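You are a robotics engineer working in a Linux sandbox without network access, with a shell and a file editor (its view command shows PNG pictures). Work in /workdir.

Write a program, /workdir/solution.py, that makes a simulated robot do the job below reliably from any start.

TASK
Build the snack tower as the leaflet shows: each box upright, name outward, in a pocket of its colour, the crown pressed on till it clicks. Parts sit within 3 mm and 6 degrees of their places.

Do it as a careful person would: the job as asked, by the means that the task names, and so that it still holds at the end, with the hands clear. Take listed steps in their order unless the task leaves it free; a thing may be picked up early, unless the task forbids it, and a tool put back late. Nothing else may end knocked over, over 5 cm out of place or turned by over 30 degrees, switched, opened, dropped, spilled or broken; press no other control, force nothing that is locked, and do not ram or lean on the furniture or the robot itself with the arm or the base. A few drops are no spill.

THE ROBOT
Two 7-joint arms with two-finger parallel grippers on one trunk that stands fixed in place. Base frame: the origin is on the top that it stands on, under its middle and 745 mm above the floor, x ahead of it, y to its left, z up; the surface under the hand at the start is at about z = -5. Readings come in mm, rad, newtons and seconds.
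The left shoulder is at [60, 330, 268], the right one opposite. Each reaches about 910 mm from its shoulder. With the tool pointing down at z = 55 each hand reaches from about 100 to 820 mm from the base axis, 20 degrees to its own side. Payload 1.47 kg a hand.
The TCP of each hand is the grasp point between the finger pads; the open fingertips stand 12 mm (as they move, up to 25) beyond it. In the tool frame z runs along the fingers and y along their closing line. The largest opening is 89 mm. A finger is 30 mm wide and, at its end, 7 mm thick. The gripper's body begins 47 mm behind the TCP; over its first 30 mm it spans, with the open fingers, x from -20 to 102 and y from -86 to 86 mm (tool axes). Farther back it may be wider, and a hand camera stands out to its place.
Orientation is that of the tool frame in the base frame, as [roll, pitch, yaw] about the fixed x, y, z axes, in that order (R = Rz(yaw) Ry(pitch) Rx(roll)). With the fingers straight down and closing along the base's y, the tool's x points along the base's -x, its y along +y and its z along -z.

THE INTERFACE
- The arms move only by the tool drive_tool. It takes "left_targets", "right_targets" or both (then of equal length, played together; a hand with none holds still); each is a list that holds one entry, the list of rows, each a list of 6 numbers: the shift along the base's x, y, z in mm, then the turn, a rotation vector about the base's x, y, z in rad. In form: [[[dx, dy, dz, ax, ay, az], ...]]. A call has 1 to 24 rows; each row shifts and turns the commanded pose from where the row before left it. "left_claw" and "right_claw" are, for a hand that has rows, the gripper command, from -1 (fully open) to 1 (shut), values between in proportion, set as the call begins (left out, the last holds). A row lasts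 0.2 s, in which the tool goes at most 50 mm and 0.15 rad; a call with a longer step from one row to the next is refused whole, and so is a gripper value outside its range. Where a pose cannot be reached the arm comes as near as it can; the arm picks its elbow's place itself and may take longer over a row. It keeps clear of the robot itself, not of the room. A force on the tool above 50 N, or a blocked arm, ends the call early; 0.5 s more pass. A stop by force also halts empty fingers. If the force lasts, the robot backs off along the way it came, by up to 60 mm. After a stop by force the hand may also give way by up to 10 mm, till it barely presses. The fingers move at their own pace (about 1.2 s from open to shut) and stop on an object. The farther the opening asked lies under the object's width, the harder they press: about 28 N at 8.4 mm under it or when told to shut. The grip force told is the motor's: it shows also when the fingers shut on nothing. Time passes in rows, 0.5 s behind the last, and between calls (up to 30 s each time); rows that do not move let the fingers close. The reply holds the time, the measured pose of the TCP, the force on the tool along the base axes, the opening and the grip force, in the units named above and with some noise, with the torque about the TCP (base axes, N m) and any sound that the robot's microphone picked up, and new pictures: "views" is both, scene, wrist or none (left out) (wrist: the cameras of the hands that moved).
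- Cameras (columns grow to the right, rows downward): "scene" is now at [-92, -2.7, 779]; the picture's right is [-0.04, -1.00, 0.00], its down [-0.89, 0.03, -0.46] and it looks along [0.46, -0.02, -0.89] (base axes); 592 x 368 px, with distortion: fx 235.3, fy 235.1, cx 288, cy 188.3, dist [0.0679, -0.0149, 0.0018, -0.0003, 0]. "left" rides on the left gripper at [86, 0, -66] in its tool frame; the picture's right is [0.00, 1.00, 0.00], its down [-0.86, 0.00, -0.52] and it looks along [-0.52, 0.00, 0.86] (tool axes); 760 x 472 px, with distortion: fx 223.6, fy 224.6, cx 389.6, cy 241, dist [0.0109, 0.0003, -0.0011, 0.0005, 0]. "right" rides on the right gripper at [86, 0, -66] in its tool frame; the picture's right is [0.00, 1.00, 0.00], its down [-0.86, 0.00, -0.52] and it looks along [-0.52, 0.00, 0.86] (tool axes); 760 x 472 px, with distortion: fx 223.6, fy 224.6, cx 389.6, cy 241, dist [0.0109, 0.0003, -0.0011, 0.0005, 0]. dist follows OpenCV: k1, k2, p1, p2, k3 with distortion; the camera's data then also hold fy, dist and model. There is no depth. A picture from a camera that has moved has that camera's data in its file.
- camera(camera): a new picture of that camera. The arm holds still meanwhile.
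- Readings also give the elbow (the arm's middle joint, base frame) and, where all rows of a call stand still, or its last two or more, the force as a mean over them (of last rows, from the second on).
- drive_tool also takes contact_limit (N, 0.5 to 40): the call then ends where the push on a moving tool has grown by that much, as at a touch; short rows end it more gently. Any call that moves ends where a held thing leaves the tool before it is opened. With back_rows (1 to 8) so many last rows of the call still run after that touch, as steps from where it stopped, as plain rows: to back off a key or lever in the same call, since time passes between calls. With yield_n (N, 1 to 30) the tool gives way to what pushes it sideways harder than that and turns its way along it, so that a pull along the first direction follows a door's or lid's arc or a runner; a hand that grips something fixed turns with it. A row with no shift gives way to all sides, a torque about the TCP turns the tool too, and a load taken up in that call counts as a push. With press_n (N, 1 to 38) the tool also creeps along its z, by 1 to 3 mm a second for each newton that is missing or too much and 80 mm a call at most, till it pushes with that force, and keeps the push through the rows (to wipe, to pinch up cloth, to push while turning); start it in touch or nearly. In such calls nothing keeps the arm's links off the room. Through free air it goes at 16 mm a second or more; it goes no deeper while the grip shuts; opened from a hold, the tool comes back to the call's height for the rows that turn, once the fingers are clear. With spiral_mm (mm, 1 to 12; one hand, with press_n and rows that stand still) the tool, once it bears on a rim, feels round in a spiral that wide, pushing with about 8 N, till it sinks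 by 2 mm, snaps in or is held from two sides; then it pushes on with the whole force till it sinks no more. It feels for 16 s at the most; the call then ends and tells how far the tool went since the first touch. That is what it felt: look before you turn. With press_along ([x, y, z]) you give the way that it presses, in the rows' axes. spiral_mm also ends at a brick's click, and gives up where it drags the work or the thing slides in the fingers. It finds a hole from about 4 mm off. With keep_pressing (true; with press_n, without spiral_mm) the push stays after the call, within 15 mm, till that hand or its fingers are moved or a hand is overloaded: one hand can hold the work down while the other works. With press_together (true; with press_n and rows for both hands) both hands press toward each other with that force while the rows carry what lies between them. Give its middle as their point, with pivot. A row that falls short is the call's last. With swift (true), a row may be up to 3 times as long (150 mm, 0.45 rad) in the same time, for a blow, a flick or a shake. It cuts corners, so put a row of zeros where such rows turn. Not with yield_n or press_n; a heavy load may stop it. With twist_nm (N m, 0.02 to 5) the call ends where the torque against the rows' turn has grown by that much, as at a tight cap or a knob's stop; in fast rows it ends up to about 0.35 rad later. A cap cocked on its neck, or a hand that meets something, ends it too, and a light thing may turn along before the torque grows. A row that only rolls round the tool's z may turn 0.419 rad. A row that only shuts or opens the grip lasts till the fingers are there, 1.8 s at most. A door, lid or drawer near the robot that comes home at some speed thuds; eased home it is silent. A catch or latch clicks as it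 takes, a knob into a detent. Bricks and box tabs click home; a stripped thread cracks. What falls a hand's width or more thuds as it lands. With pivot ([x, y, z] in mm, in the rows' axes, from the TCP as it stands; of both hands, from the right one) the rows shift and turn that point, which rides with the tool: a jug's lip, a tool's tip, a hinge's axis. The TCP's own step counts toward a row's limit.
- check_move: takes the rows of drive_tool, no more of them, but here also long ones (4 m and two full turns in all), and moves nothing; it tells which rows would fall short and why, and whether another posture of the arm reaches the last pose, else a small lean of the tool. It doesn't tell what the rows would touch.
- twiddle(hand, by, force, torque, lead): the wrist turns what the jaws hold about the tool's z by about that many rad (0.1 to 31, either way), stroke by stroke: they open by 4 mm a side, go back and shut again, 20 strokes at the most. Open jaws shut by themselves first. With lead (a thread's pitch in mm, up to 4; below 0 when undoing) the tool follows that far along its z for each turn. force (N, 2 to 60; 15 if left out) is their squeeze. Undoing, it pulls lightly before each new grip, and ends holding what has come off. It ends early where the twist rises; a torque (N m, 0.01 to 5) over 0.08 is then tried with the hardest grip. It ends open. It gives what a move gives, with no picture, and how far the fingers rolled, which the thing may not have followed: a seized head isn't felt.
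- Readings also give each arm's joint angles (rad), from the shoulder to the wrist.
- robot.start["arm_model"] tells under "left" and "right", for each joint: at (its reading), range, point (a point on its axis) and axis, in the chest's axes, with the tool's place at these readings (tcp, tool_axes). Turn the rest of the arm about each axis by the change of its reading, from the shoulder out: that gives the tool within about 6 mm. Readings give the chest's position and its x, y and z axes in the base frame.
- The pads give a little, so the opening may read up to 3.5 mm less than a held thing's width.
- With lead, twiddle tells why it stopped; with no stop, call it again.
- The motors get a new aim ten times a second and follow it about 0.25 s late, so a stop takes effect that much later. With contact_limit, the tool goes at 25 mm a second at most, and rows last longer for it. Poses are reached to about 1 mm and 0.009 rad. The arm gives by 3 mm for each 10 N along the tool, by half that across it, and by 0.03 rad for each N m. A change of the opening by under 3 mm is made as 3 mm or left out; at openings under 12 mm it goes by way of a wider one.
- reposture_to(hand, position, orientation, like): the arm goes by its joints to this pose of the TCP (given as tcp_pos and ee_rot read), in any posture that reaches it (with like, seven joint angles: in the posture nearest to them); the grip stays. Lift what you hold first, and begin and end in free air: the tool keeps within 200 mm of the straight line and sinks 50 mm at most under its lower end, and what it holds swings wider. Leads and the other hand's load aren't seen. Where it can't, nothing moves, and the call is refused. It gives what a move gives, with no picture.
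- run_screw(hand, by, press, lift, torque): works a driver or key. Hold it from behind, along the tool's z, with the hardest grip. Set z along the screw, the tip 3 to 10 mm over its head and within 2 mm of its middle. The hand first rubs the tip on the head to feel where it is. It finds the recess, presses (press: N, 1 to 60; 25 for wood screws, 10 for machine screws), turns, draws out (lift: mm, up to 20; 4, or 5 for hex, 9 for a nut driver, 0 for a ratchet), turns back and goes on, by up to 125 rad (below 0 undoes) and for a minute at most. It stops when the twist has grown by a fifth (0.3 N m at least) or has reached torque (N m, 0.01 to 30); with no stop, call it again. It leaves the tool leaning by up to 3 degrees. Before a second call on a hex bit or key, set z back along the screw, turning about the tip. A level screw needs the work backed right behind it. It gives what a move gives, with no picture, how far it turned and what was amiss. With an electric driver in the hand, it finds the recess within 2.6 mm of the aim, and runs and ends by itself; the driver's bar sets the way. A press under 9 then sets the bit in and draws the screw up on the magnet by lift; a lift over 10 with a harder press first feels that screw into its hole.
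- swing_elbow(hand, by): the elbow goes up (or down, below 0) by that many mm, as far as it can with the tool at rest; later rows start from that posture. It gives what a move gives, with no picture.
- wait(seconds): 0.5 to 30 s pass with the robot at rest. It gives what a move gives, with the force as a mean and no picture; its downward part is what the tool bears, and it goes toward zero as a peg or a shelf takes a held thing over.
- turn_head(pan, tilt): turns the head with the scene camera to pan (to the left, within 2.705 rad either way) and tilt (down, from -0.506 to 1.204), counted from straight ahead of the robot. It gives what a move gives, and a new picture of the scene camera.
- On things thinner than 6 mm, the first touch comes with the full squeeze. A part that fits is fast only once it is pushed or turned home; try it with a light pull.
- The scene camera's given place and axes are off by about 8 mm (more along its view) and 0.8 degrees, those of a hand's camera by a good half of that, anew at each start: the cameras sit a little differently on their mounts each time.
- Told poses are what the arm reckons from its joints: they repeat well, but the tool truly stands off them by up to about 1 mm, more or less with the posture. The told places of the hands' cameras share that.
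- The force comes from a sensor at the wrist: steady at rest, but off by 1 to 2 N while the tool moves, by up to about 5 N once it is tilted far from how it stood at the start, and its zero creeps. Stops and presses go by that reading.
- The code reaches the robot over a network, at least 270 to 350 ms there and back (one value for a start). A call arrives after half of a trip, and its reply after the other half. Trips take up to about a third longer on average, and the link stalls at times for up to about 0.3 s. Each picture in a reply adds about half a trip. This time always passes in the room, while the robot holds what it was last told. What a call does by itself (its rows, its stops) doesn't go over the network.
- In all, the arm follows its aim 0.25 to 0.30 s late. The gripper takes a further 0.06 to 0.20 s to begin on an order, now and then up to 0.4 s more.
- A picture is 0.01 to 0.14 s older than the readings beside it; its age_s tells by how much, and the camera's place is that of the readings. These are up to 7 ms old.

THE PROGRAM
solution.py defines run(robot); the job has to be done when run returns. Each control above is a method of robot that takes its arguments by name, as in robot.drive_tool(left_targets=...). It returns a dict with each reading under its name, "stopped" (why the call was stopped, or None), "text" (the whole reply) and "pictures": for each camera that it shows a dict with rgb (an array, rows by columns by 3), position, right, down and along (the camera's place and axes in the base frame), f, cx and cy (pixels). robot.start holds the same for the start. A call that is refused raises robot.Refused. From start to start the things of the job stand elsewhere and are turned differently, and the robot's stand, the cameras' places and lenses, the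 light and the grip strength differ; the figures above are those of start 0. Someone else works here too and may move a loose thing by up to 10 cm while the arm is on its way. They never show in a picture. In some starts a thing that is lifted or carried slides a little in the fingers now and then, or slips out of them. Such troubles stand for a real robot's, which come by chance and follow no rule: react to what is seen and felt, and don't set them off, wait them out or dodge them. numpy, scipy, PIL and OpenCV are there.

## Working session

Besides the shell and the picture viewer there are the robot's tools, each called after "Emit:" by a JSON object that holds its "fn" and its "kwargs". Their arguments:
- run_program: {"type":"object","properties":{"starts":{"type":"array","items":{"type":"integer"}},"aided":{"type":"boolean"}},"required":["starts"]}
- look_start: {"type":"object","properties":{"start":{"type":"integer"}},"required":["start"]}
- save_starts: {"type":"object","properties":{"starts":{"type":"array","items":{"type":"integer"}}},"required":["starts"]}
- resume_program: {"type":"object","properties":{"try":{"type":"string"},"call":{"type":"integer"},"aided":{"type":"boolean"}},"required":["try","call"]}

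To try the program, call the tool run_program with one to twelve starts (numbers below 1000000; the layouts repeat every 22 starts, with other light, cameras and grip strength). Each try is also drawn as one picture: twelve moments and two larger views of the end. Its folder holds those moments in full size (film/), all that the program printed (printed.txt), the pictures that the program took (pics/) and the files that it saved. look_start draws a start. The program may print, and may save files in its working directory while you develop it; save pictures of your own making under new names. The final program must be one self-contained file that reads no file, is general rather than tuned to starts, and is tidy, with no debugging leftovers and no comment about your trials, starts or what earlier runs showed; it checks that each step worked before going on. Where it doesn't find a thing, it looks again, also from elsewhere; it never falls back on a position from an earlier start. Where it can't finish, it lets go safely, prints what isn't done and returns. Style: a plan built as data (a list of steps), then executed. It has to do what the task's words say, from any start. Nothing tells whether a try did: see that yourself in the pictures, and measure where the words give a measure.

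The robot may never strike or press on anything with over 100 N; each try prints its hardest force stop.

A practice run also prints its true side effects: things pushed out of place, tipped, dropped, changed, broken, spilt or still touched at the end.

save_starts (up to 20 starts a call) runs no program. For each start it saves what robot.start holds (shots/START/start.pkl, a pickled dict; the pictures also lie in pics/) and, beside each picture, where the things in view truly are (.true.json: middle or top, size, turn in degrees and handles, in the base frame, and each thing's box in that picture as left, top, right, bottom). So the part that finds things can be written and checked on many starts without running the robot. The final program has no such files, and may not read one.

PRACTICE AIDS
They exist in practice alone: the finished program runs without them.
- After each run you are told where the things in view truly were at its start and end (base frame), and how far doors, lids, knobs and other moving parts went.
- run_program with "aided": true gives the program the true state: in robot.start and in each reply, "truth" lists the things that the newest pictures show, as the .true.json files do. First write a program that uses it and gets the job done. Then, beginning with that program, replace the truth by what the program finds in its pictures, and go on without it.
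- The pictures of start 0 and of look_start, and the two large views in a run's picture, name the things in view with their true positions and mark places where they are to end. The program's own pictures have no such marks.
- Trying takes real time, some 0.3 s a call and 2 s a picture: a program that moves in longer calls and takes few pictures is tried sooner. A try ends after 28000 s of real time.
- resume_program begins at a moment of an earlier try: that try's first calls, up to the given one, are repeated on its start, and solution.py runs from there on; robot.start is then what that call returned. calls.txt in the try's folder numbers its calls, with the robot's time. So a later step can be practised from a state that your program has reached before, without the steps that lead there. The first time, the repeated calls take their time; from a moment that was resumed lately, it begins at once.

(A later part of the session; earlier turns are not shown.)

```bash
cd /workdir && cat src/30_views.py src/35_calib.py src/37_colour.py src/40_kinds.py src/48_stereo.py
```

```text
# ---------------------------------------------------------------- pictures

HUES = {WOOD: (24, 45, 0.18), YELLOW: (45, 85, 0.22), GREEN: (85, 175, 0.07),
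        LILAC: (245, 280, 0.1), VIOLET: (280, 306, 0.1), PINK: (325, 378, 0.085),
        MAGENTA: (306, 340, 0.19)}


class Lens:
    """What is learnt about one hand camera: how it sits on its mount and what white looks like."""

    def __init__(self):
        self.error = np.zeros(6)
        self.mount = np.eye(4)
        self.white = np.ones(3, np.float32)

    def shift(self, step):
        self.error = self.error + step
        self.mount = nudged(np.eye(4), self.error)

    def balance(self, views):
        colours = np.concatenate([cv2.blur(view.rgb, (3, 3))[::4, ::4].reshape(-1, 3)
                                  for view in views]).astype(np.float32)
        colours = colours[(colours.max(1) < 248) & (colours.min(1) > 0.45 * np.percentile(colours, 90))]
        self.white = np.median(colours / colours[:, 1:2], 0)


class View:
    """One picture of a hand camera, with the hand and the arms as they stood."""

    def __init__(self, picture, lens, tool, gap, balls):
        axes = np.array([picture[name] for name in ("right", "down", "along")], float).T
        self.told = frame(picture["position"], Rotation.from_matrix(axes).as_matrix())
        self.focal = np.array([picture["f"], picture.get("fy", picture["f"])], float)
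        self.centre = np.array([picture["cx"], picture["cy"]]) - 0.5
        self.distortion = np.array(picture.get("dist", np.zeros(5)), float)
        self.rgb = np.ascontiguousarray(picture["rgb"], np.uint8)
        self.size = np.array(self.rgb.shape[1::-1])
        self.lens, self.tool, self.hand, self.balls = lens, tool, hand_shape(round(gap)), balls

    @property
    def eye(self):
        return self.told @ self.lens.mount

    def project(self, points):
        """Pixels and depths of points."""
        eye = self.eye
        local = (points - eye[:3, 3]) @ eye[:3, :3]
        depth = np.maximum(local[..., 2], 1e-3)
        x, y = (local[..., 0] / depth).clip(-3, 3), (local[..., 1] / depth).clip(-3, 3)
        k1, k2, p1, p2, k3 = self.distortion
        square = np.minimum(x * x + y * y, 5)
        scale = 1 + square * (k1 + square * (k2 + square * k3)) + 2 * (p1 * y + p2 * x)
        bent = np.stack([x * scale + p2 * square, y * scale + p1 * square], -1)
        return bent * self.focal + self.centre, depth

    def shows(self, points, bodies):
        """Which points are in the picture and hidden by neither the robot nor the bodies."""
        pixels, _ = self.project(points)
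        shown = ((pixels > 6) & (pixels < self.size - 7)).all(1)
        eye = self.eye[:3, 3]
        rays, centres = points - eye, self.balls[:, :3] - eye
        ahead = np.clip(unit(rays) @ centres.T, 0, length(rays)[:, None])
        shown &= ((centres ** 2).sum(1) - 2 * ahead * (unit(rays) @ centres.T) + ahead ** 2
                  > self.balls[:, 3] ** 2).all(1)
        for shape, pose, grown in [(self.hand, self.tool, 0.7)] + bodies:
            if shown.any():
                back = inverse(pose)
                shown[shown] = ~shape.hides(carried(back, points[shown]), carried(back, eye), grown)
        return shown

    @cached_property
    def light(self):
        """The picture in proportion to the light, where a blurred edge keeps its place."""
        return self.rgb.astype(np.float32) ** 2 / 255

    @cached_property
    def labels(self):
        """The colour class of each pixel."""
        image = cv2.GaussianBlur(self.rgb.astype(np.float32), (0, 0), 0.8)
        burnt = image > 251
        image /= self.lens.white
        image = np.where(burnt, image.max(2, keepdims=True), image)
        red, green, blue = cv2.split(np.log(image + 8))
        chroma, hue = cv2.cartToPolar(red - (green + blue) / 2, 0.866 * (green - blue),
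                                      angleInDegrees=True)
        labels = np.where(chroma < 0.16, PALE, OTHER).astype(np.uint8)
        for label, (first, last, least) in HUES.items():
            labels[((hue - first) % 360 < last - first) & (chroma > least)] = label
        labels[burnt.any(2) & np.isin(labels, (PALE, OTHER, GREEN))] = GLARE
        columns, rows = self.size // 6
        pixels = lattice(spread(rows, 1), spread(columns, 1))[:, ::-1] * self.size
        rays = np.c_[(pixels - self.centre) / self.focal, np.ones(len(pixels))]
        sinking = np.maximum(-rotated(self.eye, rays)[:, 2], 0.3)
        shown = self.shows(carried(self.eye, rays * (0.8 * self.eye[2, 3] / sinking)[:, None]), [])
        return labels * cv2.resize(shown.reshape(rows, columns).astype(np.uint8), tuple(self.size))

    def read(self, image, points):
        """The values that an image of this view has at points."""
        pixels = (self.project(points)[0] + 0.5).astype(int).clip(0, self.size - 1)
        return image[pixels[..., 1], pixels[..., 0]]

    def blank(self, labels, shape, pose):
        """Marks as unseen the pixels whose colour the shape accounts for."""
        pixels, depth = self.project(carried(pose, shape.patches[:, :3]))
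        inside = ((pixels > 0) & (pixels < self.size - 1)).all(1)
        for colour in set(shape.patches[inside, 6].astype(int)) - {PALE, LABEL, BARE, ANY}:
            own = inside & (shape.patches[:, 6] == colour)
            brush = min(int((shape.pitch / 2 + 2) * self.focal[0] / depth[own].mean()), 20) + 2
            dots = np.rint(pixels[own]).astype(int)
            low, high = np.maximum(dots.min(0) - brush, 0), dots.max(0) + brush + 1
            window = labels[low[1]:high[1], low[0]:high[0]]
            cover = np.zeros_like(window)
            cover[tuple((dots - low).T[::-1])] = 1
            cover = cv2.dilate(cover, np.ones((2 * brush + 1,) * 2, np.uint8))
            window[(cover > 0) & (AGREEMENT[colour, window] > 0)] = UNSEEN


class EdgeSearch:
    """The steps in colour that lie across a shape's edges, near where a pose puts them."""

    def __init__(self, view, shape, pose, reach, bodies):
        eye = view.eye
        points = carried(pose, shape.edges[:, :3])
        ways, normals = rotated(pose, shape.edges[:, 3:6]), rotated(pose, shape.edges[:, 6:])
        sight = unit(points - eye[:3, 3])
        keep = (abs((sight * normals).sum(1)) <= 0.044 * length(np.cross(sight, ways)))
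        keep &= abs((sight * ways).sum(1)) < 0.97
        keep[keep] = view.shows(points[keep], [(shape, pose, -0.2)] + bodies)
        self.points, ways = points[keep], ways[keep]
        self.count = len(ways)
        if not self.count:
            return
        pixels, depth = view.project(self.points)
        motion = view.project(self.points[:, None] + 0.01 * np.eye(3))[0] - pixels[:, None]
        along = unit(np.einsum("ni,nij->nj", ways, motion))
        across = along[:, ::-1] * (-1, 1)
        self.slopes = 100 * np.einsum("nij,nj->ni", motion, across)
        self.half = int(np.clip(reach * view.focal[0] / np.median(depth), 2, 40) * 2) + 4
        offsets = np.arange(-self.half - 2, self.half + 3) / 2
        profile = 0
        for aside in (-1, 0, 1):
            track = (pixels + aside * along)[:, None] + offsets[:, None] * across[:, None]
            profile += cv2.remap(view.light, track.astype(np.float32), None, cv2.INTER_CUBIC,
                                 borderMode=cv2.BORDER_REPLICATE) / 3
        profile = cv2.GaussianBlur(profile, (7, 1), 1.1)
        change = length(profile[:, 2:] - profile[:, :-2])
        before, here, after = change[:, :-2], change[:, 1:-1], change[:, 2:]
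        contrast = here / (2 * profile[:, 2:-2].mean(2) + 20)
        self.strength = (here > before) * (here >= after) * ((contrast - 0.02) / 0.06).clip(0, 1)
        self.places = offsets[2:-2] + (after - before) / 4 / np.maximum(
            2 * here - before - after, 1e-3)
        self.pixels, self.across = pixels, across

    def jacobian(self, origin):
        """Pixels across each edge for a twist of the shape about the origin."""
        return np.c_[self.slopes, np.cross(self.points - origin, self.slopes)]

    def votes(self, shifts, blur):
        """How many edge points meet a step, for each row of shifts."""
        bell = np.exp(-0.5 * (np.arange(-12, 13) / 2 / blur) ** 2)
        wide = np.pad(self.strength, ((0, 0), (13, 13)))
        near = (np.lib.stride_tricks.sliding_window_view(wide, 25, 1) * bell).max(2)
        index = np.rint(2 * shifts + self.half + 1).clip(0, near.shape[1] - 1).astype(int)
        return near[np.arange(self.count), index].sum(-1)

    def nearest(self, shift, blur):
        """Place and weight of the likeliest step for each edge point after a shift."""
        weights = self.strength * np.exp(-0.5 * ((self.places - shift[:, None]) / blur) ** 2)
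        best = np.arange(self.count), weights.argmax(1)
        return self.places[best], weights[best]


Fit = namedtuple("Fit", "pose support count")


def fit_edges(views, shape, pose, freedom, bodies=()):
    """The pose that lays the shape's edges on those seen.

    The rows of freedom are the twists by which the pose may well be off.
    """
    freedom = freedom[length(freedom) > 0]
    corners = rotated(pose, shape.edges[::5, :3])[:, None]
    doubt = length(freedom[:, :3] + np.cross(freedom[:, 3:], corners)).max()
    total, support, count = np.zeros(len(freedom)), 0.0, 0
    for reach, scales in ((2.5 * doubt, (1, 0.5, 0.2)), (2, ())):
        now = nudged(pose, total @ freedom)
        searches = [EdgeSearch(view, shape, now, reach, list(bodies)) for view in views]
        searches = [search for search in searches if search.count]
        count = sum(search.count for search in searches)
        if count < 8:
            return Fit(pose, 0.0, count)
        slopes = [search.jacobian(now[:3, 3]) @ freedom.T for search in searches]
        step = 0 * total
        for scale in scales:
            tries = np.r_[[step], step + scale * CHANCE.normal(size=(700, len(step)))]
            votes = sum(search.votes(tries @ slope.T, np.clip(scale * search.half / 16, 0.7, 2))
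                        for search, slope in zip(searches, slopes))
            step = tries[np.argmax(votes / count - 0.006 * (tries ** 2).sum(1))]
        matrix = np.concatenate(slopes)
        for blur in (1.5, 1.2, 1, 0.8, 0.8):
            places, weights = np.concatenate(
                [search.nearest(slope @ step, blur) for search, slope in zip(searches, slopes)], 1)
            weighted = matrix.T * weights
            step = np.linalg.solve(weighted @ matrix + np.eye(len(step)), weighted @ places - total)
        total, support = total + step, weights.mean()
    return Fit(nudged(pose, total @ freedom), support, count)


def loose(sideways, turning, upward=0.0, leaning=0.0):
    """The freedom of a thing that stands: mm sideways and upward, degrees otherwise."""
    return np.diag([sideways, sideways, upward, leaning * DEG, leaning * DEG, turning * DEG])



def play_in_hand(tool, pose, swivel):
    """The freedom of a thing between the fingers, where it may also swivel by some degrees."""
    axes, lever = tool[:3, :3].T, pose[:3, 3] - carried(tool, 12 * Z)
    twists = np.r_[np.c_[axes, 0 * axes], np.c_[np.cross(axes, lever), axes] * DEG]
    return twists * np.array([1.2, 0.1 * swivel, 1.5, 0.3 * swivel, 2, swivel])[:, None]

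Sighting = namedtuple("Sighting", "view index points pixels search weights")


def finger_view(views):
    """A view in the tool's frame in which all but the camera's own fingers is washed out."""
    view = copy(views[0])
    view.light = sum(each.light for each in views) / len(views)
    view.told = np.mean([inverse(each.tool) @ each.told for each in views], 0)
    view.tool, view.hand, view.balls = np.eye(4), Shape(), np.zeros((0, 4))
    return view


def sighting_of(view, index, shape, pose, freedom, bodies, trust):
    """Where one view shows a shape's edge points, or None; trust is in mm."""
    fit = fit_edges([view], shape, pose, freedom, bodies)
    search = EdgeSearch(view, shape, fit.pose, 1, bodies)
    if fit.support < 0.5 or search.count < 30:
        return None
    places, weights = search.nearest(np.zeros(search.count), 0.8)
    weights /= (trust * length(search.slopes) + 0.2) ** 2 * np.sqrt(search.count)
    return Sighting(view, index, carried(inverse(fit.pose), search.points),
                    search.pixels + places[:, None] * search.across, search, weights)


def adjust(sightings, lenses, poses):
    """Sets the lenses' mounts, and returns the poses on the table, that suit all sightings.

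    A sighting without an index is one of the camera's own fingers.
    """
    size = 6 * len(lenses) + 1 + 3 * len(poses)
    stiffness = np.full(size, 0.05)
    stiffness[:6 * len(lenses)] = np.tile([6, 6, 8, DEG, DEG, DEG], len(lenses)) ** -2
    for tolerance in (20, 8, 4, 2, 1.5, 1.5):
        matrix, pull = np.diag(stiffness), np.zeros(size)
        pull[:6 * len(lenses)] = -np.concatenate([lens.error for lens in lenses])
        pull *= stiffness
        for view, index, points, pixels, search, weights in sightings:
            pose, eye = view.tool if index is None else poses[index], view.eye
            misses = ((pixels - view.project(carried(pose, points))[0]) * search.across).sum(1)
            rows, first = np.zeros((len(points), size)), 6 * lenses.index(view.lens)
            rows[:, first:first + 6] = -search.jacobian(eye[:3, 3]) @ np.kron(np.eye(2), eye[:3, :3])
            if index is not None:
                first = 6 * len(lenses) + 3 * index
                rows[:, [first, first + 1, first + 2, -1]] = (
                    search.jacobian(pose[:3, 3])[:, [0, 1, 5, 2]] * (1, 1, DEG, 1))
            weighted = rows.T * weights / (1 + (misses / tolerance) ** 2) ** 2
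            matrix += weighted @ rows
            pull += weighted @ misses
        step = np.linalg.solve(matrix, pull)
        for lens, change in zip(lenses, step[:6 * len(lenses)].reshape(-1, 6)):
            lens.shift(change)
        poses = [nudged(pose, (x, y, step[-1], 0, 0, yaw * DEG))
                 for pose, (x, y, yaw) in zip(poses, step[6 * len(lenses):-1].reshape(-1, 3))]
    return poses


def agreement_table():
    """How well each colour seen (column) bears out each colour expected (row)."""
    table = np.full((ANY + 1, ANY + 1), -0.4)
    white = [PALE, GLARE]
    table[:, white] = -0.8
    np.fill_diagonal(table, 1)
    table[[PALE, LABEL]], table[[BARE, ANY]], table[:, UNSEEN] = -0.6, 0, 0
    for expected, seen, value in (
            (PALE, white, 0.1), (LABEL, white, 0.3), (GOLD, YELLOW, 1), (GOLD, [WOOD, GLARE], 0.1),
            (GOLD, PALE, -0.3), (BARE, WOOD, -2), (LILAC, VIOLET, 0.5), (LILAC, GLARE, -0.4),
            (VIOLET, LILAC, 0.3), (PINK, [MAGENTA, GLARE], 0), (MAGENTA, PINK, 0.5),
            (WOOD, PINK, 0.1)):
        table[expected, seen] = value
    return table


AGREEMENT = agreement_table()
Match = namedtuple("Match", "gain quality weight")


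def colour_match(pictures, patches, poses, agreement=AGREEMENT):
    """How well labelled views (view, labels) bear out the patches at each of the poses."""
    points, areas = carried(poses, patches[:, :3]), rotated(poses, patches[:, 3:6])
    colours = patches[:, 6].astype(int)
    gain, most = np.zeros((2,) + poses.shape[:-2])
    for view, labels in pictures:
        rays = view.eye[:3, 3] - points
        pixels = np.maximum((areas * rays).sum(-1), 0) / length(rays) ** 3 * view.focal.prod()
        seen = view.read(labels, points)
        gain += (pixels * agreement[colours, seen]).sum(-1)
        most += (pixels * agreement.max(1)[colours] * (seen != UNSEEN)).sum(-1)
    return Match(gain, gain / (most + 20), most)


def thinned(patches, count):
    """So many of the patches, standing for them all."""
    patches = CHANCE.permutation(patches[patches[:, 6] != ANY])
    patches[:, 3:6] *= max(1, len(patches) / count)
    return patches[:count]


def fit_colours(pictures, shape, pose, freedom, scales=(1, 0.5, 0.25, 0.1)):
    """The pose near the given one whose colours explain most of the pictures."""
    for scale in scales:
        steps = scale * CHANCE.normal(size=(120, len(freedom)))
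        steps[0] = 0
        poses = nudged(pose, steps @ freedom)
        patches = thinned(shape.patches, round(120 / scale ** 0.6))
        pose = poses[colour_match(pictures, patches, poses).gain.argmax()]
    return pose


def colour_guesses(pictures, shape, rest, spots, count):
    """Likely poses of a shape that rests in a given way at one of the spots, turned anyhow."""
    patches = thinned(shape.patches[~np.isin(shape.patches[:, 6], (PALE, LABEL))], 400)
    turned = spin(CHANCE.uniform(0, 2 * np.pi, len(patches))) @ rest
    patches = np.c_[carried(turned, patches[:, None, :3])[:, 0],
                    rotated(turned, patches[:, None, 3:6])[:, 0], patches[:, 6]]
    patches = patches[patches[:, 5] > -0.1]
    lenient = np.where(AGREEMENT < -1, AGREEMENT, AGREEMENT.clip(0))
    for share, kept in ((16, max(300, len(spots) // 12)), (120, None)):
        match = colour_match(pictures, patches[:share], frame(spots), lenient)
        spots = spots[np.argsort(-match.gain / (match.weight + 0.1 * match.weight.max() + 1e-9))[:kept]]
    guesses = []
    while len(spots) and len(guesses) < count:
        poses = frame(spots[0], turn(2, np.arange(0, 360, 7.5) * DEG)) @ rest
        for scales in ((1, 0.5), (0.5, 0.2)):
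            pose = poses[colour_match(pictures, thinned(shape.patches, 400), poses).gain.argmax()]
            pose = fit_colours(pictures, shape, pose, loose(8, 12), scales)
            poses[:, :3, 3] = pose[:3, 3]
        guesses.append(pose)
        spots = spots[length(spots - spots[0]) > 32]
    return guesses



# ---------------------------------------------------------------- the parts and how to hold them

Grip = namedtuple("Grip", "tool width cost")


def grips_at(centre, headings, width, cost=0.0, depth=11, most=180):
    """Grips whose fingertips reach so deep past a point of a part, tilted up to so many degrees.

    At heading 0 the fingers close along the part's y.
    """
    tilts = [tilt for tilt in range(-165, 181, 15) if abs(tilt) <= most]
    return [Grip(frame(centre, turn(2, heading) @ turn(1, tilt) @ turn(2, flip) @ DOWN)
                 @ frame((depth - tip_reach(width)) * Z), width, cost)
            for heading, tilt, flip in lattice(headings, tilts, (0, 180)) * DEG]


def box_grips(height):
    grips = []
    for level, extra in ((height - 15, 0), (height / 2, 3), (20, 5)):
        for aside in (0, -1, 1):
            grips += grips_at((12 * aside, 0, level), [0], 18, extra + 3 * abs(aside))
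            grips += grips_at((0, 5 * aside, level), [90], 42, extra + 1 + abs(aside))
    return grips


def hoop_grips(radius, top, bow):
    return (grips_at((0, -radius - 12, bow), [90], 2 * bow, 0, bow - top - 1, 0)
            + grips_at((0, -radius - 12, 1.15 * bow), [90], 2 * bow, 3, 6, 45)
            + [grip for heading in range(45, 316, 30) for grip in grips_at(
                turn(2, heading * DEG) @ (0, 0.5 - radius, top - 3), [heading], 4, 8, 8, 30)])


class Kind:
    """A kind of part.

    usual: how well its colours and its edges match in a good sighting.
    squeeze: by how much the fingers are told to close past its width.
    sinks: how far it goes down into its seat from where it could first touch.
    swivel: by how many degrees it may turn about the fingers; 0 if they square it up.
    rests: the ways, other than upright, in which it can lie on the table.
    twins: the turns that leave its outline, but not its colours, as they are.
    vague_turns: turns about its axis that only its edges tell apart.
    """

    def __init__(self, name, shape, usual, grips=(), squeeze=9, sinks=17, swivel=1.5, count=1,
                 rests=(), twins=(np.eye(4),), vague_turns=()):
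        self.name, self.shape, self.count, self.grips = name, shape, count, grips
        self.usual_quality, self.usual_support = usual
        self.squeeze, self.sinks, self.swivel = squeeze, sinks, swivel
        self.twins, self.vague_turns = np.array(twins), np.array(vague_turns) * DEG
        self.rests = [np.eye(4)]
        for axis, degrees in rests:
            rotation = turn(axis, degrees * DEG)
            points = shape.points @ rotation.T
            self.rests.append(frame(-np.r_[points[:, :2].mean(0), points[:, 2].min()], rotation))


def box_kind(name, colour, height, quality):
    return Kind(name, box_shape(colour, height), (quality, 0.75), box_grips(height), squeeze=5,
                swivel=0, count=4, rests=[(0, 90), (0, -90), (1, 90), (1, -90), (0, 180)],
                twins=spin([0, np.pi]), vague_turns=(-30, -15, 15, 30))


def hoop_kind(name, measures, support, sinks):
    return Kind(name, hoop_shape(*measures), (0.85, support), hoop_grips(*measures), sinks=sinks,
                twins=spin(np.arange(0, 360, 1.5) * DEG))


ALL_ROUND = range(0, 180, 15)
KINDS = {kind.name: kind for kind in (
    Kind("base", base_shape(), (0.5, 0.85), grips_at((0, 0, 26), (0, 90), 14, 0, 6, 30),
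         twins=spin([0, np.pi / 4])),
    Kind("tier", tier_shape(), (0.4, 0.82), grips_at((0, 0, 54), ALL_ROUND, 24),
         rests=[(0, 132)], vague_turns=range(15, 90, 15)),
    hoop_kind("large hoop", (84, 18, 26), 0.72, 60), hoop_kind("small hoop", (55, 14, 20), 0.6, 49),
    Kind("drum", drum_shape(), (0.85, 0.78), grips_at((0, 0, 60), ALL_ROUND, 56),
         rests=[(0, 90)], vague_turns=range(15, 90, 15)),
    box_kind("yellow box", YELLOW, 75, 0.8), box_kind("green box", GREEN, 75, 0.7),
    box_kind("purple box", LILAC, 62, 0.7),
    Kind("crown", crown_shape(), (0.9, 0.8), grips_at((0, 0, 18), ALL_ROUND, 38), sinks=11,
         rests=[(0, 90), (0, 180)]),
    Kind("holder", holder_shape(), (0.8, 0.8)),
    Kind("topper", topper_shape(), (0.6, 0.7), grips_at((0, -0.6, 69), [0], 5, most=90),
         rests=[(0, 90), (0, -90)], twins=spin([0, np.pi])))}

def stereo_points(first, second):
    """Points on the well textured surfaces that two views side by side both show."""
    way = second.eye[:3, 3] - first.eye[:3, 3]
    if length(way) < 20:
        return np.zeros((0, 3))
    down = unit(np.cross(first.eye[:3, 2], way))
    axes = np.array([unit(way), down, np.cross(unit(way), down)])
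    (width, height), focal, margin = first.size, first.focal[0], 96
    pixels = lattice(np.arange(height), np.arange(-margin, width))[:, ::-1] - first.centre
    rays = (np.c_[pixels / focal, np.ones(len(pixels))] @ axes).reshape(height, -1, 3)
    images, seen = [], []
    for view in (first, second):
        source = view.project(view.eye[:3, 3] + rays)[0].astype(np.float32)
        images.append(cv2.remap(cv2.GaussianBlur(view.rgb, (0, 0), 0.7), source, None, cv2.INTER_LINEAR))
        seen.append(cv2.remap(view.labels, source, None, cv2.INTER_NEAREST) != UNSEEN)
    matcher = cv2.StereoSGBM_create(0, margin, 5, P1=400, P2=1600, disp12MaxDiff=1,
                                    uniquenessRatio=20, speckleWindowSize=40, speckleRange=1)
    disparity = matcher.compute(*images) / 16
    texture = abs(cv2.Sobel(images[0], cv2.CV_32F, 1, 0)).max(2)
    good = (disparity > 9) & seen[0] & (texture > 60)
    return first.eye[:3, 3] + rays[good] * (focal * length(way) / disparity[good])[:, None]


def survey_points(views, table):
    """Points on all that stands about: raised ones that two pairs of views agree on, and
    flat ones where the table is covered by something coloured."""
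    clouds = [stereo_points(*pair) for pair in zip(views[::2], views[1::2])]
    clouds = [gridded(cloud[cloud[:, 2] > table + 35], 4) for cloud in clouds]
    raised = np.concatenate(clouds)
    raised = raised[sum(cKDTree(cloud).query(raised)[0] < 10 for cloud in clouds) >= 2]
    flat = lattice(np.arange(-100, 800, 8), np.arange(-800, 800, 8), [table + 10])
    labels = np.array([view.read(view.labels, flat) for view in views])
    coloured = (~np.isin(labels, (UNSEEN, PALE, GLARE))).sum(0)
    return np.r_[raised, flat[coloured > 0.7 * (labels != UNSEEN).sum(0) + 0.5]]


def solid_clutter(points, table):
    """The points that lie in large patches, drawn out into posts somewhat taller than they."""
    points = points[cKDTree(points).query(points, [6])[0][:, 0] < 14]
    cells = tuple((points[:, :2] / 14 + 100).astype(int).clip(0, 199).T)
    covered = np.zeros((200, 200), np.uint8)
    covered[cells] = 1
    _, patches, sizes, _ = cv2.connectedComponentsWithStats(covered)
    points = points[sizes[patches[cells], cv2.CC_STAT_AREA] > 22]
    posts = [np.c_[points[:, :2], table + share * (points[:, 2] - table)]
             for share in np.linspace(0.05, 1.25, 25)]
    return gridded(np.concatenate(posts), 10)
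```

```bash
cd /workdir && cat src/50_scene.py src/60_planner.py
```

```text
# ---------------------------------------------------------------- what stands where

class Thing:
    """A part: where it is (None: not known), and the part and seat that it has been fitted to."""

    def __init__(self, kind):
        self.kind, self.name, self.shape = kind, kind.name, kind.shape
        self.pose = self.last_place = self.parent = self.seat = None
        self.faced = False


Finding = namedtuple("Finding", "merit pose quality support weight")


class Scene:
    """What the program knows of the table."""

    def __init__(self):
        self.table = 0.0
        self.things = [Thing(kind) for kind in KINDS.values() for _ in range(kind.count)]
        self.clutter = cKDTree(lattice(np.arange(150, 900, 30), np.arange(-900, 900, 30), [200]))
        self.table_spots = np.zeros((0, 3))

    def named(self, name):
        return [thing for thing in self.things if thing.name == name]

    def the(self, name):
        return self.named(name)[0]

    def known(self, but=()):
        return [thing for thing in self.things if thing.pose is not None and thing not in but]

    def bodies(self, but=()):
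        return [(thing.shape, thing.pose, 1.0) for thing in self.known(but)]

    def points(self, but=()):
        return np.concatenate([np.zeros((0, 3))] + [carried(thing.pose, thing.shape.points)
                                                    for thing in self.known(but)])

    def move(self, thing, pose):
        """Notes a new pose; what has been fitted to the thing goes along."""
        for other in self.known():
            if other.parent is thing:
                self.move(other, pose @ inverse(thing.pose) @ other.pose)
        thing.pose, thing.last_place = pose, pose[:3, 3]

    def unexplained(self, views, but=()):
        """The views with their labels, less the pixels that the known things account for."""
        pictures = [(view, view.labels.copy()) for view in views]
        for view, labels in pictures:
            for thing in self.known(but):
                view.blank(labels, thing.shape, thing.pose)
        return pictures

    def shown_match(self, thing, pictures, pose):
        """How well the colours match on those patches of the thing that nothing hides."""
        patches = thinned(thing.shape.patches, 500)
        points = carried(pose, patches[:, :3] + unit(patches[:, 3:6]))
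        bodies = self.bodies([thing]) + [(thing.shape, pose, -1.0)] * (thing.name not in ('base', 'tier'))
        gain, _, weight = np.sum([colour_match([picture], patches[picture[0].shows(points, bodies)], pose)
                                  for picture in pictures], 0)
        return Match(gain, gain / (weight + 20) / thing.kind.usual_quality, weight)

    def judge(self, thing, pictures, pose, freedom):
        """Fits the thing near a pose; a merit above 1 means that it is there."""
        views = [view for view, _ in pictures]
        fit = fit_edges(views, thing.shape, pose, freedom, self.bodies([thing]))
        match = self.shown_match(thing, pictures, fit.pose)
        support = fit.support / thing.kind.usual_support
        merit = (0.6 * match.quality + support) * min(1, match.weight / 60)
        return Finding(merit, fit.pose, match.quality, support, match.weight)

    def track(self, thing, views, freedom=loose(2, 4), facing=False):
        """Fits the thing anew near its known pose; tells whether it is there."""
        pictures = self.unexplained(views, [thing])
        finding = self.judge(thing, pictures, thing.pose, freedom)
        if finding.merit < 1.2:
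            pose = fit_colours(pictures, thing.shape, thing.pose, 3 * freedom)
            other = self.judge(thing, pictures, pose, freedom)
            finding = other if other.merit > finding.merit + 0.15 else finding
        self.finding = finding
        if finding.merit > 0.8:
            self.move(thing, self.face(thing, pictures, finding.pose) if facing else finding.pose)
        return finding.merit > 0.8

    def track_in_hand(self, thing, view, held):
        """The thing's pose in the tool's frame, or None.  A squeezed box is narrower than its
        shape, so only its edges from finger to finger are used, and only a clear shift counts."""
        self.move(thing, view.tool @ held)
        if not thing.kind.swivel:
            thing.shape = thing.shape.edges_along(held[1, :3])
        found = self.track(thing, [view], play_in_hand(view.tool, thing.pose, thing.kind.swivel))
        thing.shape, seen = thing.kind.shape, inverse(view.tool) @ thing.pose
        if not found:
            return None
        return held if not thing.kind.swivel and is_near(held, seen, 1.6, 1.5) else seen

    def review(self, view, but):
        """Forgets the loose things under the camera that are gone; tells whether there are any."""
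        gone = []
        for thing in self.known(but):
            if thing.parent is None and unit(view.eye[:3, 3] - thing.pose[:3, 3])[2] > 0.72:
                match = self.shown_match(thing, [(view, view.labels)], thing.pose)
                if match.weight > 250 and match.quality < 0.3 and not self.track(thing, [view]):
                    gone.append(thing)
        for thing in gone:
            thing.pose = None
        return bool(gone)

    def doubt(self, thing):
        pass

    def is_seated(self, thing, seat):
        return is_near(thing.pose, self.seat_pose(seat), 4, 8)

    def face(self, thing, pictures, pose):
        """Chooses among the poses that share one outline; notes whether the choice was clear."""
        poses = pose @ thing.kind.twins
        gains = colour_match(pictures, thing.shape.patches, poses).gain
        clear = len(gains) == 1 or gains.max() - np.median(gains) > 20
        if thing.faced and not clear:
            return pose
        thing.faced = clear
        return poses[gains.argmax()]

    def seek(self, thing, pictures, spots, rests, count, freedom):
        """Findings of the thing, resting in one of these ways at one of the spots; best first."""
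        findings = []
        for rest in rests:
            for pose in colour_guesses(pictures, thing.shape, rest, spots, count):
                first = self.judge(thing, pictures, pose, freedom)
                if first.merit > 0.6:
                    tries = [nudged(first.pose, np.r_[0, 0, 0, angle * first.pose[:3, 2]])
                             for angle in thing.kind.vague_turns]
                    first = max([first] + [self.judge(thing, pictures, other, loose(2, 5))
                                           for other in tries], key=lambda each: each.merit)
                    thing.faced = False
                    pose = self.face(thing, pictures, first.pose)
                    findings.append(self.judge(thing, pictures, pose, freedom / 2))
        return sorted(findings, key=lambda finding: -finding.merit)

    def detect(self, name, views, spots, rests=(np.eye(4),), freedom=loose(2, 3)):
        """Looks for the unknown things of a kind, standing upright at any of the spots."""
        missing = [thing for thing in self.named(name) if thing.pose is None]
        while missing:
            pictures = self.unexplained(views)
            findings = self.seek(missing[0], pictures, spots, rests, len(missing) + 3, freedom)
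            taken = []
            for finding in findings:
                if missing and finding.merit > 1.1 and all(
                        apart(finding.pose, pose)[0] > 25 for pose in taken):
                    thing = missing.pop()
                    thing.faced = False
                    self.move(thing, self.face(thing, pictures, finding.pose))
                    taken.append(finding.pose)
            self.findings = findings
            if not taken:
                break

    def search(self, thing, views, spots):
        if thing.name == "topper":
            self.find_topper(views)
        else:
            self.detect(thing.name, views, spots)
        if thing.pose is None and thing.kind.rests[1:]:
            self.detect(thing.name, views, spots, thing.kind.rests[1:])

    def calibrate(self, views):
        """Learns the cameras' mounts and the table's height from the base and the tier."""
        things = [thing for thing in self.known() if thing.name in ("base", "tier")]
        lenses = list(dict.fromkeys(view.lens for view in views))
        for doubt in (6, 3, 1):
            sightings = [sighting_of(view, index, thing.shape, thing.pose, loose(doubt, doubt, doubt),
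                                     self.bodies([thing]), 0.5)
                         for view in views for index, thing in enumerate(things)]
            for lens in lenses if doubt < 6 else ():
                view = finger_view([view for view in views if view.lens is lens])
                sightings.append(sighting_of(view, None, fingertip_shape(), view.tool,
                                             loose(1, 0, 2 * doubt), [], 0.1))
            poses = adjust(list(filter(None, sightings)), lenses, [thing.pose for thing in things])
            for thing, pose in zip(things, poses):
                self.move(thing, pose)
                self.table = pose[2, 3]

    def read_survey(self, views):
        """Finds the parts and the clutter in pairs of views; False if even the base is missing."""
        for lens in {view.lens for view in views}:
            lens.balance([view for view in views if view.lens is lens])
        base, pictures = self.the("base"), self.unexplained(views[::2])
        pose = max(colour_guesses(pictures, base.shape, np.eye(4), self.spots(), 4),
                   key=lambda pose: colour_match(pictures, base.shape.patches, pose).gain)
        self.move(base, pose)
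        self.calibrate(views)
        base.pose = None
        for name in KINDS:
            if name != "topper":
                self.detect(name, views[::2], self.spots())
            if name == "tier":
                self.calibrate(views)
        for thing in self.known():
            self.track(thing, views, loose(2, 4), facing=True)
        self.find_topper(views)
        points = survey_points(views, self.table)
        robot = np.concatenate([view.balls for view in views[::2]])
        for centre in np.unique(robot, axis=0):
            points = points[length(points - centre[:3]) > centre[3] + 25]
        ours = cKDTree(np.r_[self.points(), TRUNK.data])
        self.clutter = cKDTree(solid_clutter(points[ours.query(points)[0] > 25], self.table))
        self.map_table()

    def map_table(self):
        """Notes the spots that are surely on the table: those between the parts and the arms."""
        hull = Delaunay(np.r_[self.points()[::20], list(SHOULDERS.values())][:, :2])
        spots = self.spots()
        self.table_spots = spots[hull.find_simplex(spots[:, :2]) >= 0]

    def seat_pose(self, seat):
        step, degrees = seat
        front = self.the(step.facing).pose[:3, 0]
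        heading = np.arctan2(front[1], front[0]) + degrees * DEG
        return (frame(self.the(step.on).pose[:3, 3], turn(2, heading))
                @ frame((0, -step.radius, step.height)))

    def spots(self):
        return lattice(np.arange(-100, 850, 12), np.arange(-850, 750, 12), [self.table])

    def find_topper(self, views):
        """Looks for the topper in its holder."""
        topper, holder = self.the("topper"), self.the("holder")
        if holder.pose is not None:
            pictures = self.unexplained(views, [topper])
            poses = holder.pose @ frame(12 * Z, turn(2, np.arange(0, 360, 10) * DEG))
            gains = colour_match(pictures, topper.shape.patches, poses).gain
            finding = max((self.judge(topper, pictures, pose, loose(0.5, 5, 0, 2))
                           for pose in poses[np.argsort(-gains)[:4]]), key=lambda each: each.merit)
            self.findings = [finding]
            if finding.merit > 1:
                topper.faced = False
                self.move(topper, self.face(topper, pictures, finding.pose))



# ---------------------------------------------------------------- choosing grips and ways

HOVER = 115
PARKED = {side: joints_for(side, frame((200, sign * 560, 420), turn(2, sign * 120 * -DEG) @ DOWN))
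          for side, sign in zip(SIDES, (1, -1))}
Station = namedtuple("Station", "cost tool way opening joints")
Move = namedtuple("Move", "cost side grip source pick goal place")


class Space:
    """What a hand has to keep off: the table, the parts, the clutter and the robot's trunk."""

    def __init__(self, scene, but=()):
        self.table = scene.table
        self.trees = [(cKDTree(scene.points(but)), 0), (scene.clutter, 8), (TRUNK, 0)]

    def room(self, balls):
        """The least distance of any of the balls from all that."""
        centres, radii = balls[..., :3].reshape(-1, 3), balls[..., 3].ravel()
        gaps = [tree.query(centres, distance_upper_bound=radii.max() + 40)[0] - radii - margin
                for tree, margin in self.trees]
        return min(np.min(gaps), 3 * (centres[:, 2] - radii - self.table).min() + 3, 30)


def column_distance(points):
    return np.min([length((points - shoulder)[..., :2]) for shoulder in SHOULDERS.values()], 0)


def swept(balls, way):
    return balls + np.array([0, 7, 15, 25, 40, 60, 85, HOVER])[:, None, None] * np.r_[way, 0]


class Site:
    """A pose of a thing, and the stations from which a hand can take it or leave it there."""

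    def __init__(self, planner, space, thing, pose, seat=None, grips=None):
        self.planner, self.space, self.thing, self.pose, self.seat = planner, space, thing, pose, seat
        self.grips = grips or thing.kind.grips
        self.tools = pose @ np.array([grip.tool for grip in self.grips])
        leans = np.arccos(-self.tools[:, 2, 2].clip(-1, 1)) / DEG
        self.least_costs = np.where(leans < 80, (leans / 22) ** 2, np.inf)
        self.entry, self.station = lru_cache(None)(self.entry), lru_cache(None)(self.station)

    def entry(self, index):
        """The room that the hand has in a grip, and the best way out for it."""
        tool, shape = self.tools[index], self.thing.shape
        hand = carried_balls(tool, hand_balls(round(self.grips[index].width + 6)))
        load = carried_balls(self.pose, shape.beads)
        best, most = (0, Z), self.space.room(hand)
        upward_only = self.seat is not None or self.thing.name == "topper" or tool[2, 2] < -0.99
        for way in [Z] if upward_only else [Z, -tool[:3, 2]]:
            if most > best[0] + 1.5:
                path = swept(hand, way)
                own = carried_balls(inverse(self.pose), path.reshape(-1, 4))
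                room = self.space.room(path)
                if (room > best[0] + 1.5 and (shape.tree.query(own[:, :3])[0] - own[:, 3]).min() > 1
                        and self.space.room(swept(load, way)) > min(self.space.room(load), 4) - 1.5):
                    best = room, way
        return best

    def station(self, side, index):
        """How the arm of one side comes to a grip, or None."""
        tool = self.tools[index]
        low = None if self.planner.has_failed(side, tool) else joints_for(side, tool)
        if low is None or not self.entry(index)[0]:
            return None
        room, way = self.entry(index)
        high = joints_for(side, frame(HOVER * way) @ tool, low)
        if high is None or abs(high - low).max() > 1.2:
            return None
        postures = np.array([low, high])
        balls = arm_at(side, postures)[1][:, 2:]
        arm_room = min(self.space.room(balls), gap_between(balls, self.planner.idle_balls[side]))
        if arm_room < 5:
            return None
        slack = np.minimum(postures - JOINT_RANGE[0], JOINT_RANGE[1] - postures).min()
        cost = (self.least_costs[index] + max(40 / room - 2, 0) + 30 / arm_room - 1
                + 20 * max(0.25 - slack, 0) + 0.5 * (low[2] ** 2 + low[4] ** 2))
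        return Station(cost, tool, way, min(self.grips[index].width + 6 + min(room, 16), 88), high)


class Planner:
    """Chooses which arm takes which part in which grip, and where it is set down on the way."""

    def __init__(self, scene):
        self.scene, self.failures = scene, []
        self.idle_balls = {side: robot_balls(other, PARKED[other])
                           for side, other in zip(SIDES, SIDES[::-1])}

    def has_failed(self, side, tool):
        return any(side == failed and is_near(tool, pose, 8, 8) for failed, pose in self.failures)

    def sites(self, thing, seats=(), grips=None):
        """The site where the thing is, and one for each of the seats."""
        space = Space(self.scene, [thing])
        return (Site(self, space, thing, thing.pose, None, grips),
                [Site(self, space, thing, self.scene.seat_pose(seat), seat, grips) for seat in seats])

    @staticmethod
    def best_move(pairs, limit=np.inf, sides=SIDES):
        """The cheapest move under a limit between any pair of sites, or None."""
        options = [(bound, n, index) for n, (source, goal) in enumerate(pairs)
                   for index, bound in enumerate(source.least_costs + goal.least_costs
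                                                 + [grip.cost for grip in source.grips])]
        best = None
        for bound, n, index in sorted(options):
            if bound >= limit:
                break
            source, goal = pairs[n]
            for side in sides:
                pick = source.station(side, index)
                place = pick and goal.station(side, index)
                cost = pick.cost + place.cost + source.grips[index].cost if place else np.inf
                if cost < limit:
                    best, limit = Move(cost, side, source.grips[index], source, pick, goal, place), cost - 0.5
        return best

    def free_sites(self, source, sides, near, rests=(np.eye(4),), shunned=()):
        """Sites on free parts of the table that the arms of these sides reach, near a point."""
        scene, thing = self.scene, source.thing
        obstacles = np.r_[scene.points([thing]), scene.clutter.data, TRUNK.data]
        spots = scene.table_spots
        for side in sides:
            spots = spots[abs(length((spots - SHOULDERS[side])[:, :2]) - 420) < 220]
        for point in shunned:
            spots = spots[length(spots - point) > 170]
        size = max(length(carried(rest, thing.shape.points)[:, :2]).max() for rest in rests)
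        rooms = cKDTree(obstacles[:, :2]).query(spots[:, :2])[0] - size
        order = np.argsort(0.06 * length(spots - near) - rooms.clip(max=60))
        spots = spots[order[rooms[order] > 8]]
        for _ in range(5):
            if len(spots):
                yield [Site(self, source.space, thing, frame(spots[0], turn(2, k * np.pi / 4)) @ rest,
                            None, source.grips) for rest in rests for k in range(8)]
                spots = spots[length(spots - spots[0]) > 80]

    def sides_for(self, sites):
        return [side for side in SIDES if self.best_move(list(zip(sites, sites)), sides=[side])]

    def relay(self, source, goals, limit):
        """The first of two moves that bring a thing to one of the goals by way of the table."""
        takers, givers = self.sides_for([source]), self.sides_for(goals)
        if not takers or not givers:
            return None
        needed = {sides[0] for sides in (takers, givers) if len(sides) == 1}
        rests = source.thing.kind.rests[:1 if source.pose[2, 2] > -0.3 else 3]
        best = None
        for sites in self.free_sites(source, needed, goals[0].pose[:3, 3], rests):
            for site in sites:
                first = self.best_move([(source, site)], limit)
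                second = first and self.best_move([(site, goal) for goal in goals], limit - first.cost)
                if second:
                    best, limit = first, first.cost + second.cost - 1
        return best

    def next_move(self, things, seats):
        """A move that brings one of the things to one of the seats, or nearer to that."""
        sites = [self.sites(thing, seats) for thing in things]
        move = self.best_move([(source, goal) for source, goals in sites for goal in goals])
        if move and move.cost < 30:
            return move
        for source, goals in sites:
            relay = self.relay(source, goals, move.cost - 8 if move else np.inf)
            if relay:
                return relay
        return move or self.clearing(things[0].pose[:3, 3], things)

    def base_shift(self):
        """A short move that takes the base away from the arms' columns, or None."""
        base = self.scene.the("base")
        spots = base.pose[:3, 3] + lattice(np.arange(-45, 46, 3), np.arange(-45, 46, 3), [0])
        shifts = length(spots - base.pose[:3, 3])
        others = cKDTree(np.r_[self.scene.points([base]), self.scene.clutter.data, TRUNK.data][:, :2])
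        gains = column_distance(spots).clip(max=222) - column_distance(base.pose[:3, 3]) - 0.3 * shifts
        gains[(shifts > 45) | (others.query(spots[:, :2])[0] < 103)] = 0
        if gains.max() < 6:
            return None
        source, _ = self.sites(base)
        goal = Site(self, source.space, base, frame(spots[gains.argmax()], base.pose[:3, :3]))
        return self.best_move([(source, goal)])

    def base_front(self):
        """The base's pose with that yellow pocket in front which faces the robot and is free."""
        poses = self.scene.the("base").pose @ spin(np.radians(QUARTERS))
        bows = carried(poses, -96 * Y)[:, 0]
        return poses[np.argmax(poses[:, 0, 1] + 0.1 * column_distance(bows).clip(max=195))]

    def lookouts(self, point, heading):
        """Arms and postures from which a camera looks down on a point, from about a heading."""
        space = Space(self.scene)
        sides = sorted(SIDES, key=lambda side: length(SHOULDERS[side] - point))
        for side, distance, aside in product(sides, (250, 320, 400), (0, 50, -50, 95, -95)):
            eye = point + distance * turn(2, heading) @ turn(1, 32 * DEG) @ Z
            tool = frame(eye, turn(2, heading + np.pi + aside * DEG) @ DOWN) @ frame((-86, 0, 66))
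            joints = joints_for(side, tool)
            if joints is not None and space.room(robot_balls(side, joints)[2:]) > 10:
                yield side, joints

    def clearing(self, point, spared):
        """A move that takes the nearest loose part away from a point, or None."""
        loose_things = [thing for thing in self.scene.known(spared) if thing.parent is None
                        and thing.name not in ("base", "holder", "topper")]
        distances = {thing: length(carried(thing.pose, thing.shape.points) - point).min()
                     for thing in loose_things}
        for thing in sorted(loose_things, key=distances.get):
            source, _ = self.sites(thing)
            for side in self.sides_for([source]) if distances[thing] < 130 else ():
                for sites in self.free_sites(source, [side], point, shunned=[point]):
                    move = self.best_move([(source, site) for site in sites])
                    if move:
                        return move
        return None


def find_route(space, side, start, goal, hand, obstacles):
    """Postures that lead from start to goal, by straight joint moves, clear of everything.

    hand: the balls that ride on the tool.  obstacles: the balls of the other arm.
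    """
    def room(postures):
        tools, arm = arm_at(side, postures)
        balls = np.concatenate([carried_balls(tools, hand), arm[:, 2:]], 1)
        return min(space.room(balls[:, :len(hand)]), space.room(balls[:, len(hand):]),
                   gap_between(balls, obstacles))

    def raised(posture, rise):
        return joints_for(side, frame(rise * Z) @ arm_at(side, posture)[0], posture)

    def is_clear(first, second):
        count = int(abs(second - first).max() / 0.05) + 2
        return room(np.linspace(first, second, count)) >= min(20, room(np.array([first, second])) - 3)

    middle = (start + goal) / 2
    detours = [[]] + [[raised(posture, rise) for posture in postures] for rise in (60, 130, 220)
                      for postures in ([middle], [start], [goal], [start, goal], [start, middle, goal])]
    for _ in range(150):
        via = (start + CHANCE.uniform(size=7) * (goal - start) + CHANCE.normal(0, 0.3, 7))
        detours.append([via.clip(*JOINT_RANGE)])
    for detour in detours:
        if all(via is not None and room(via[None]) > min(20, room(np.array([start, goal])) - 1)
               for via in detour):
            stops = [start] + detour + [goal]
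            if all(map(is_clear, stops, stops[1:])):
                return stops[1:]
    return None
```

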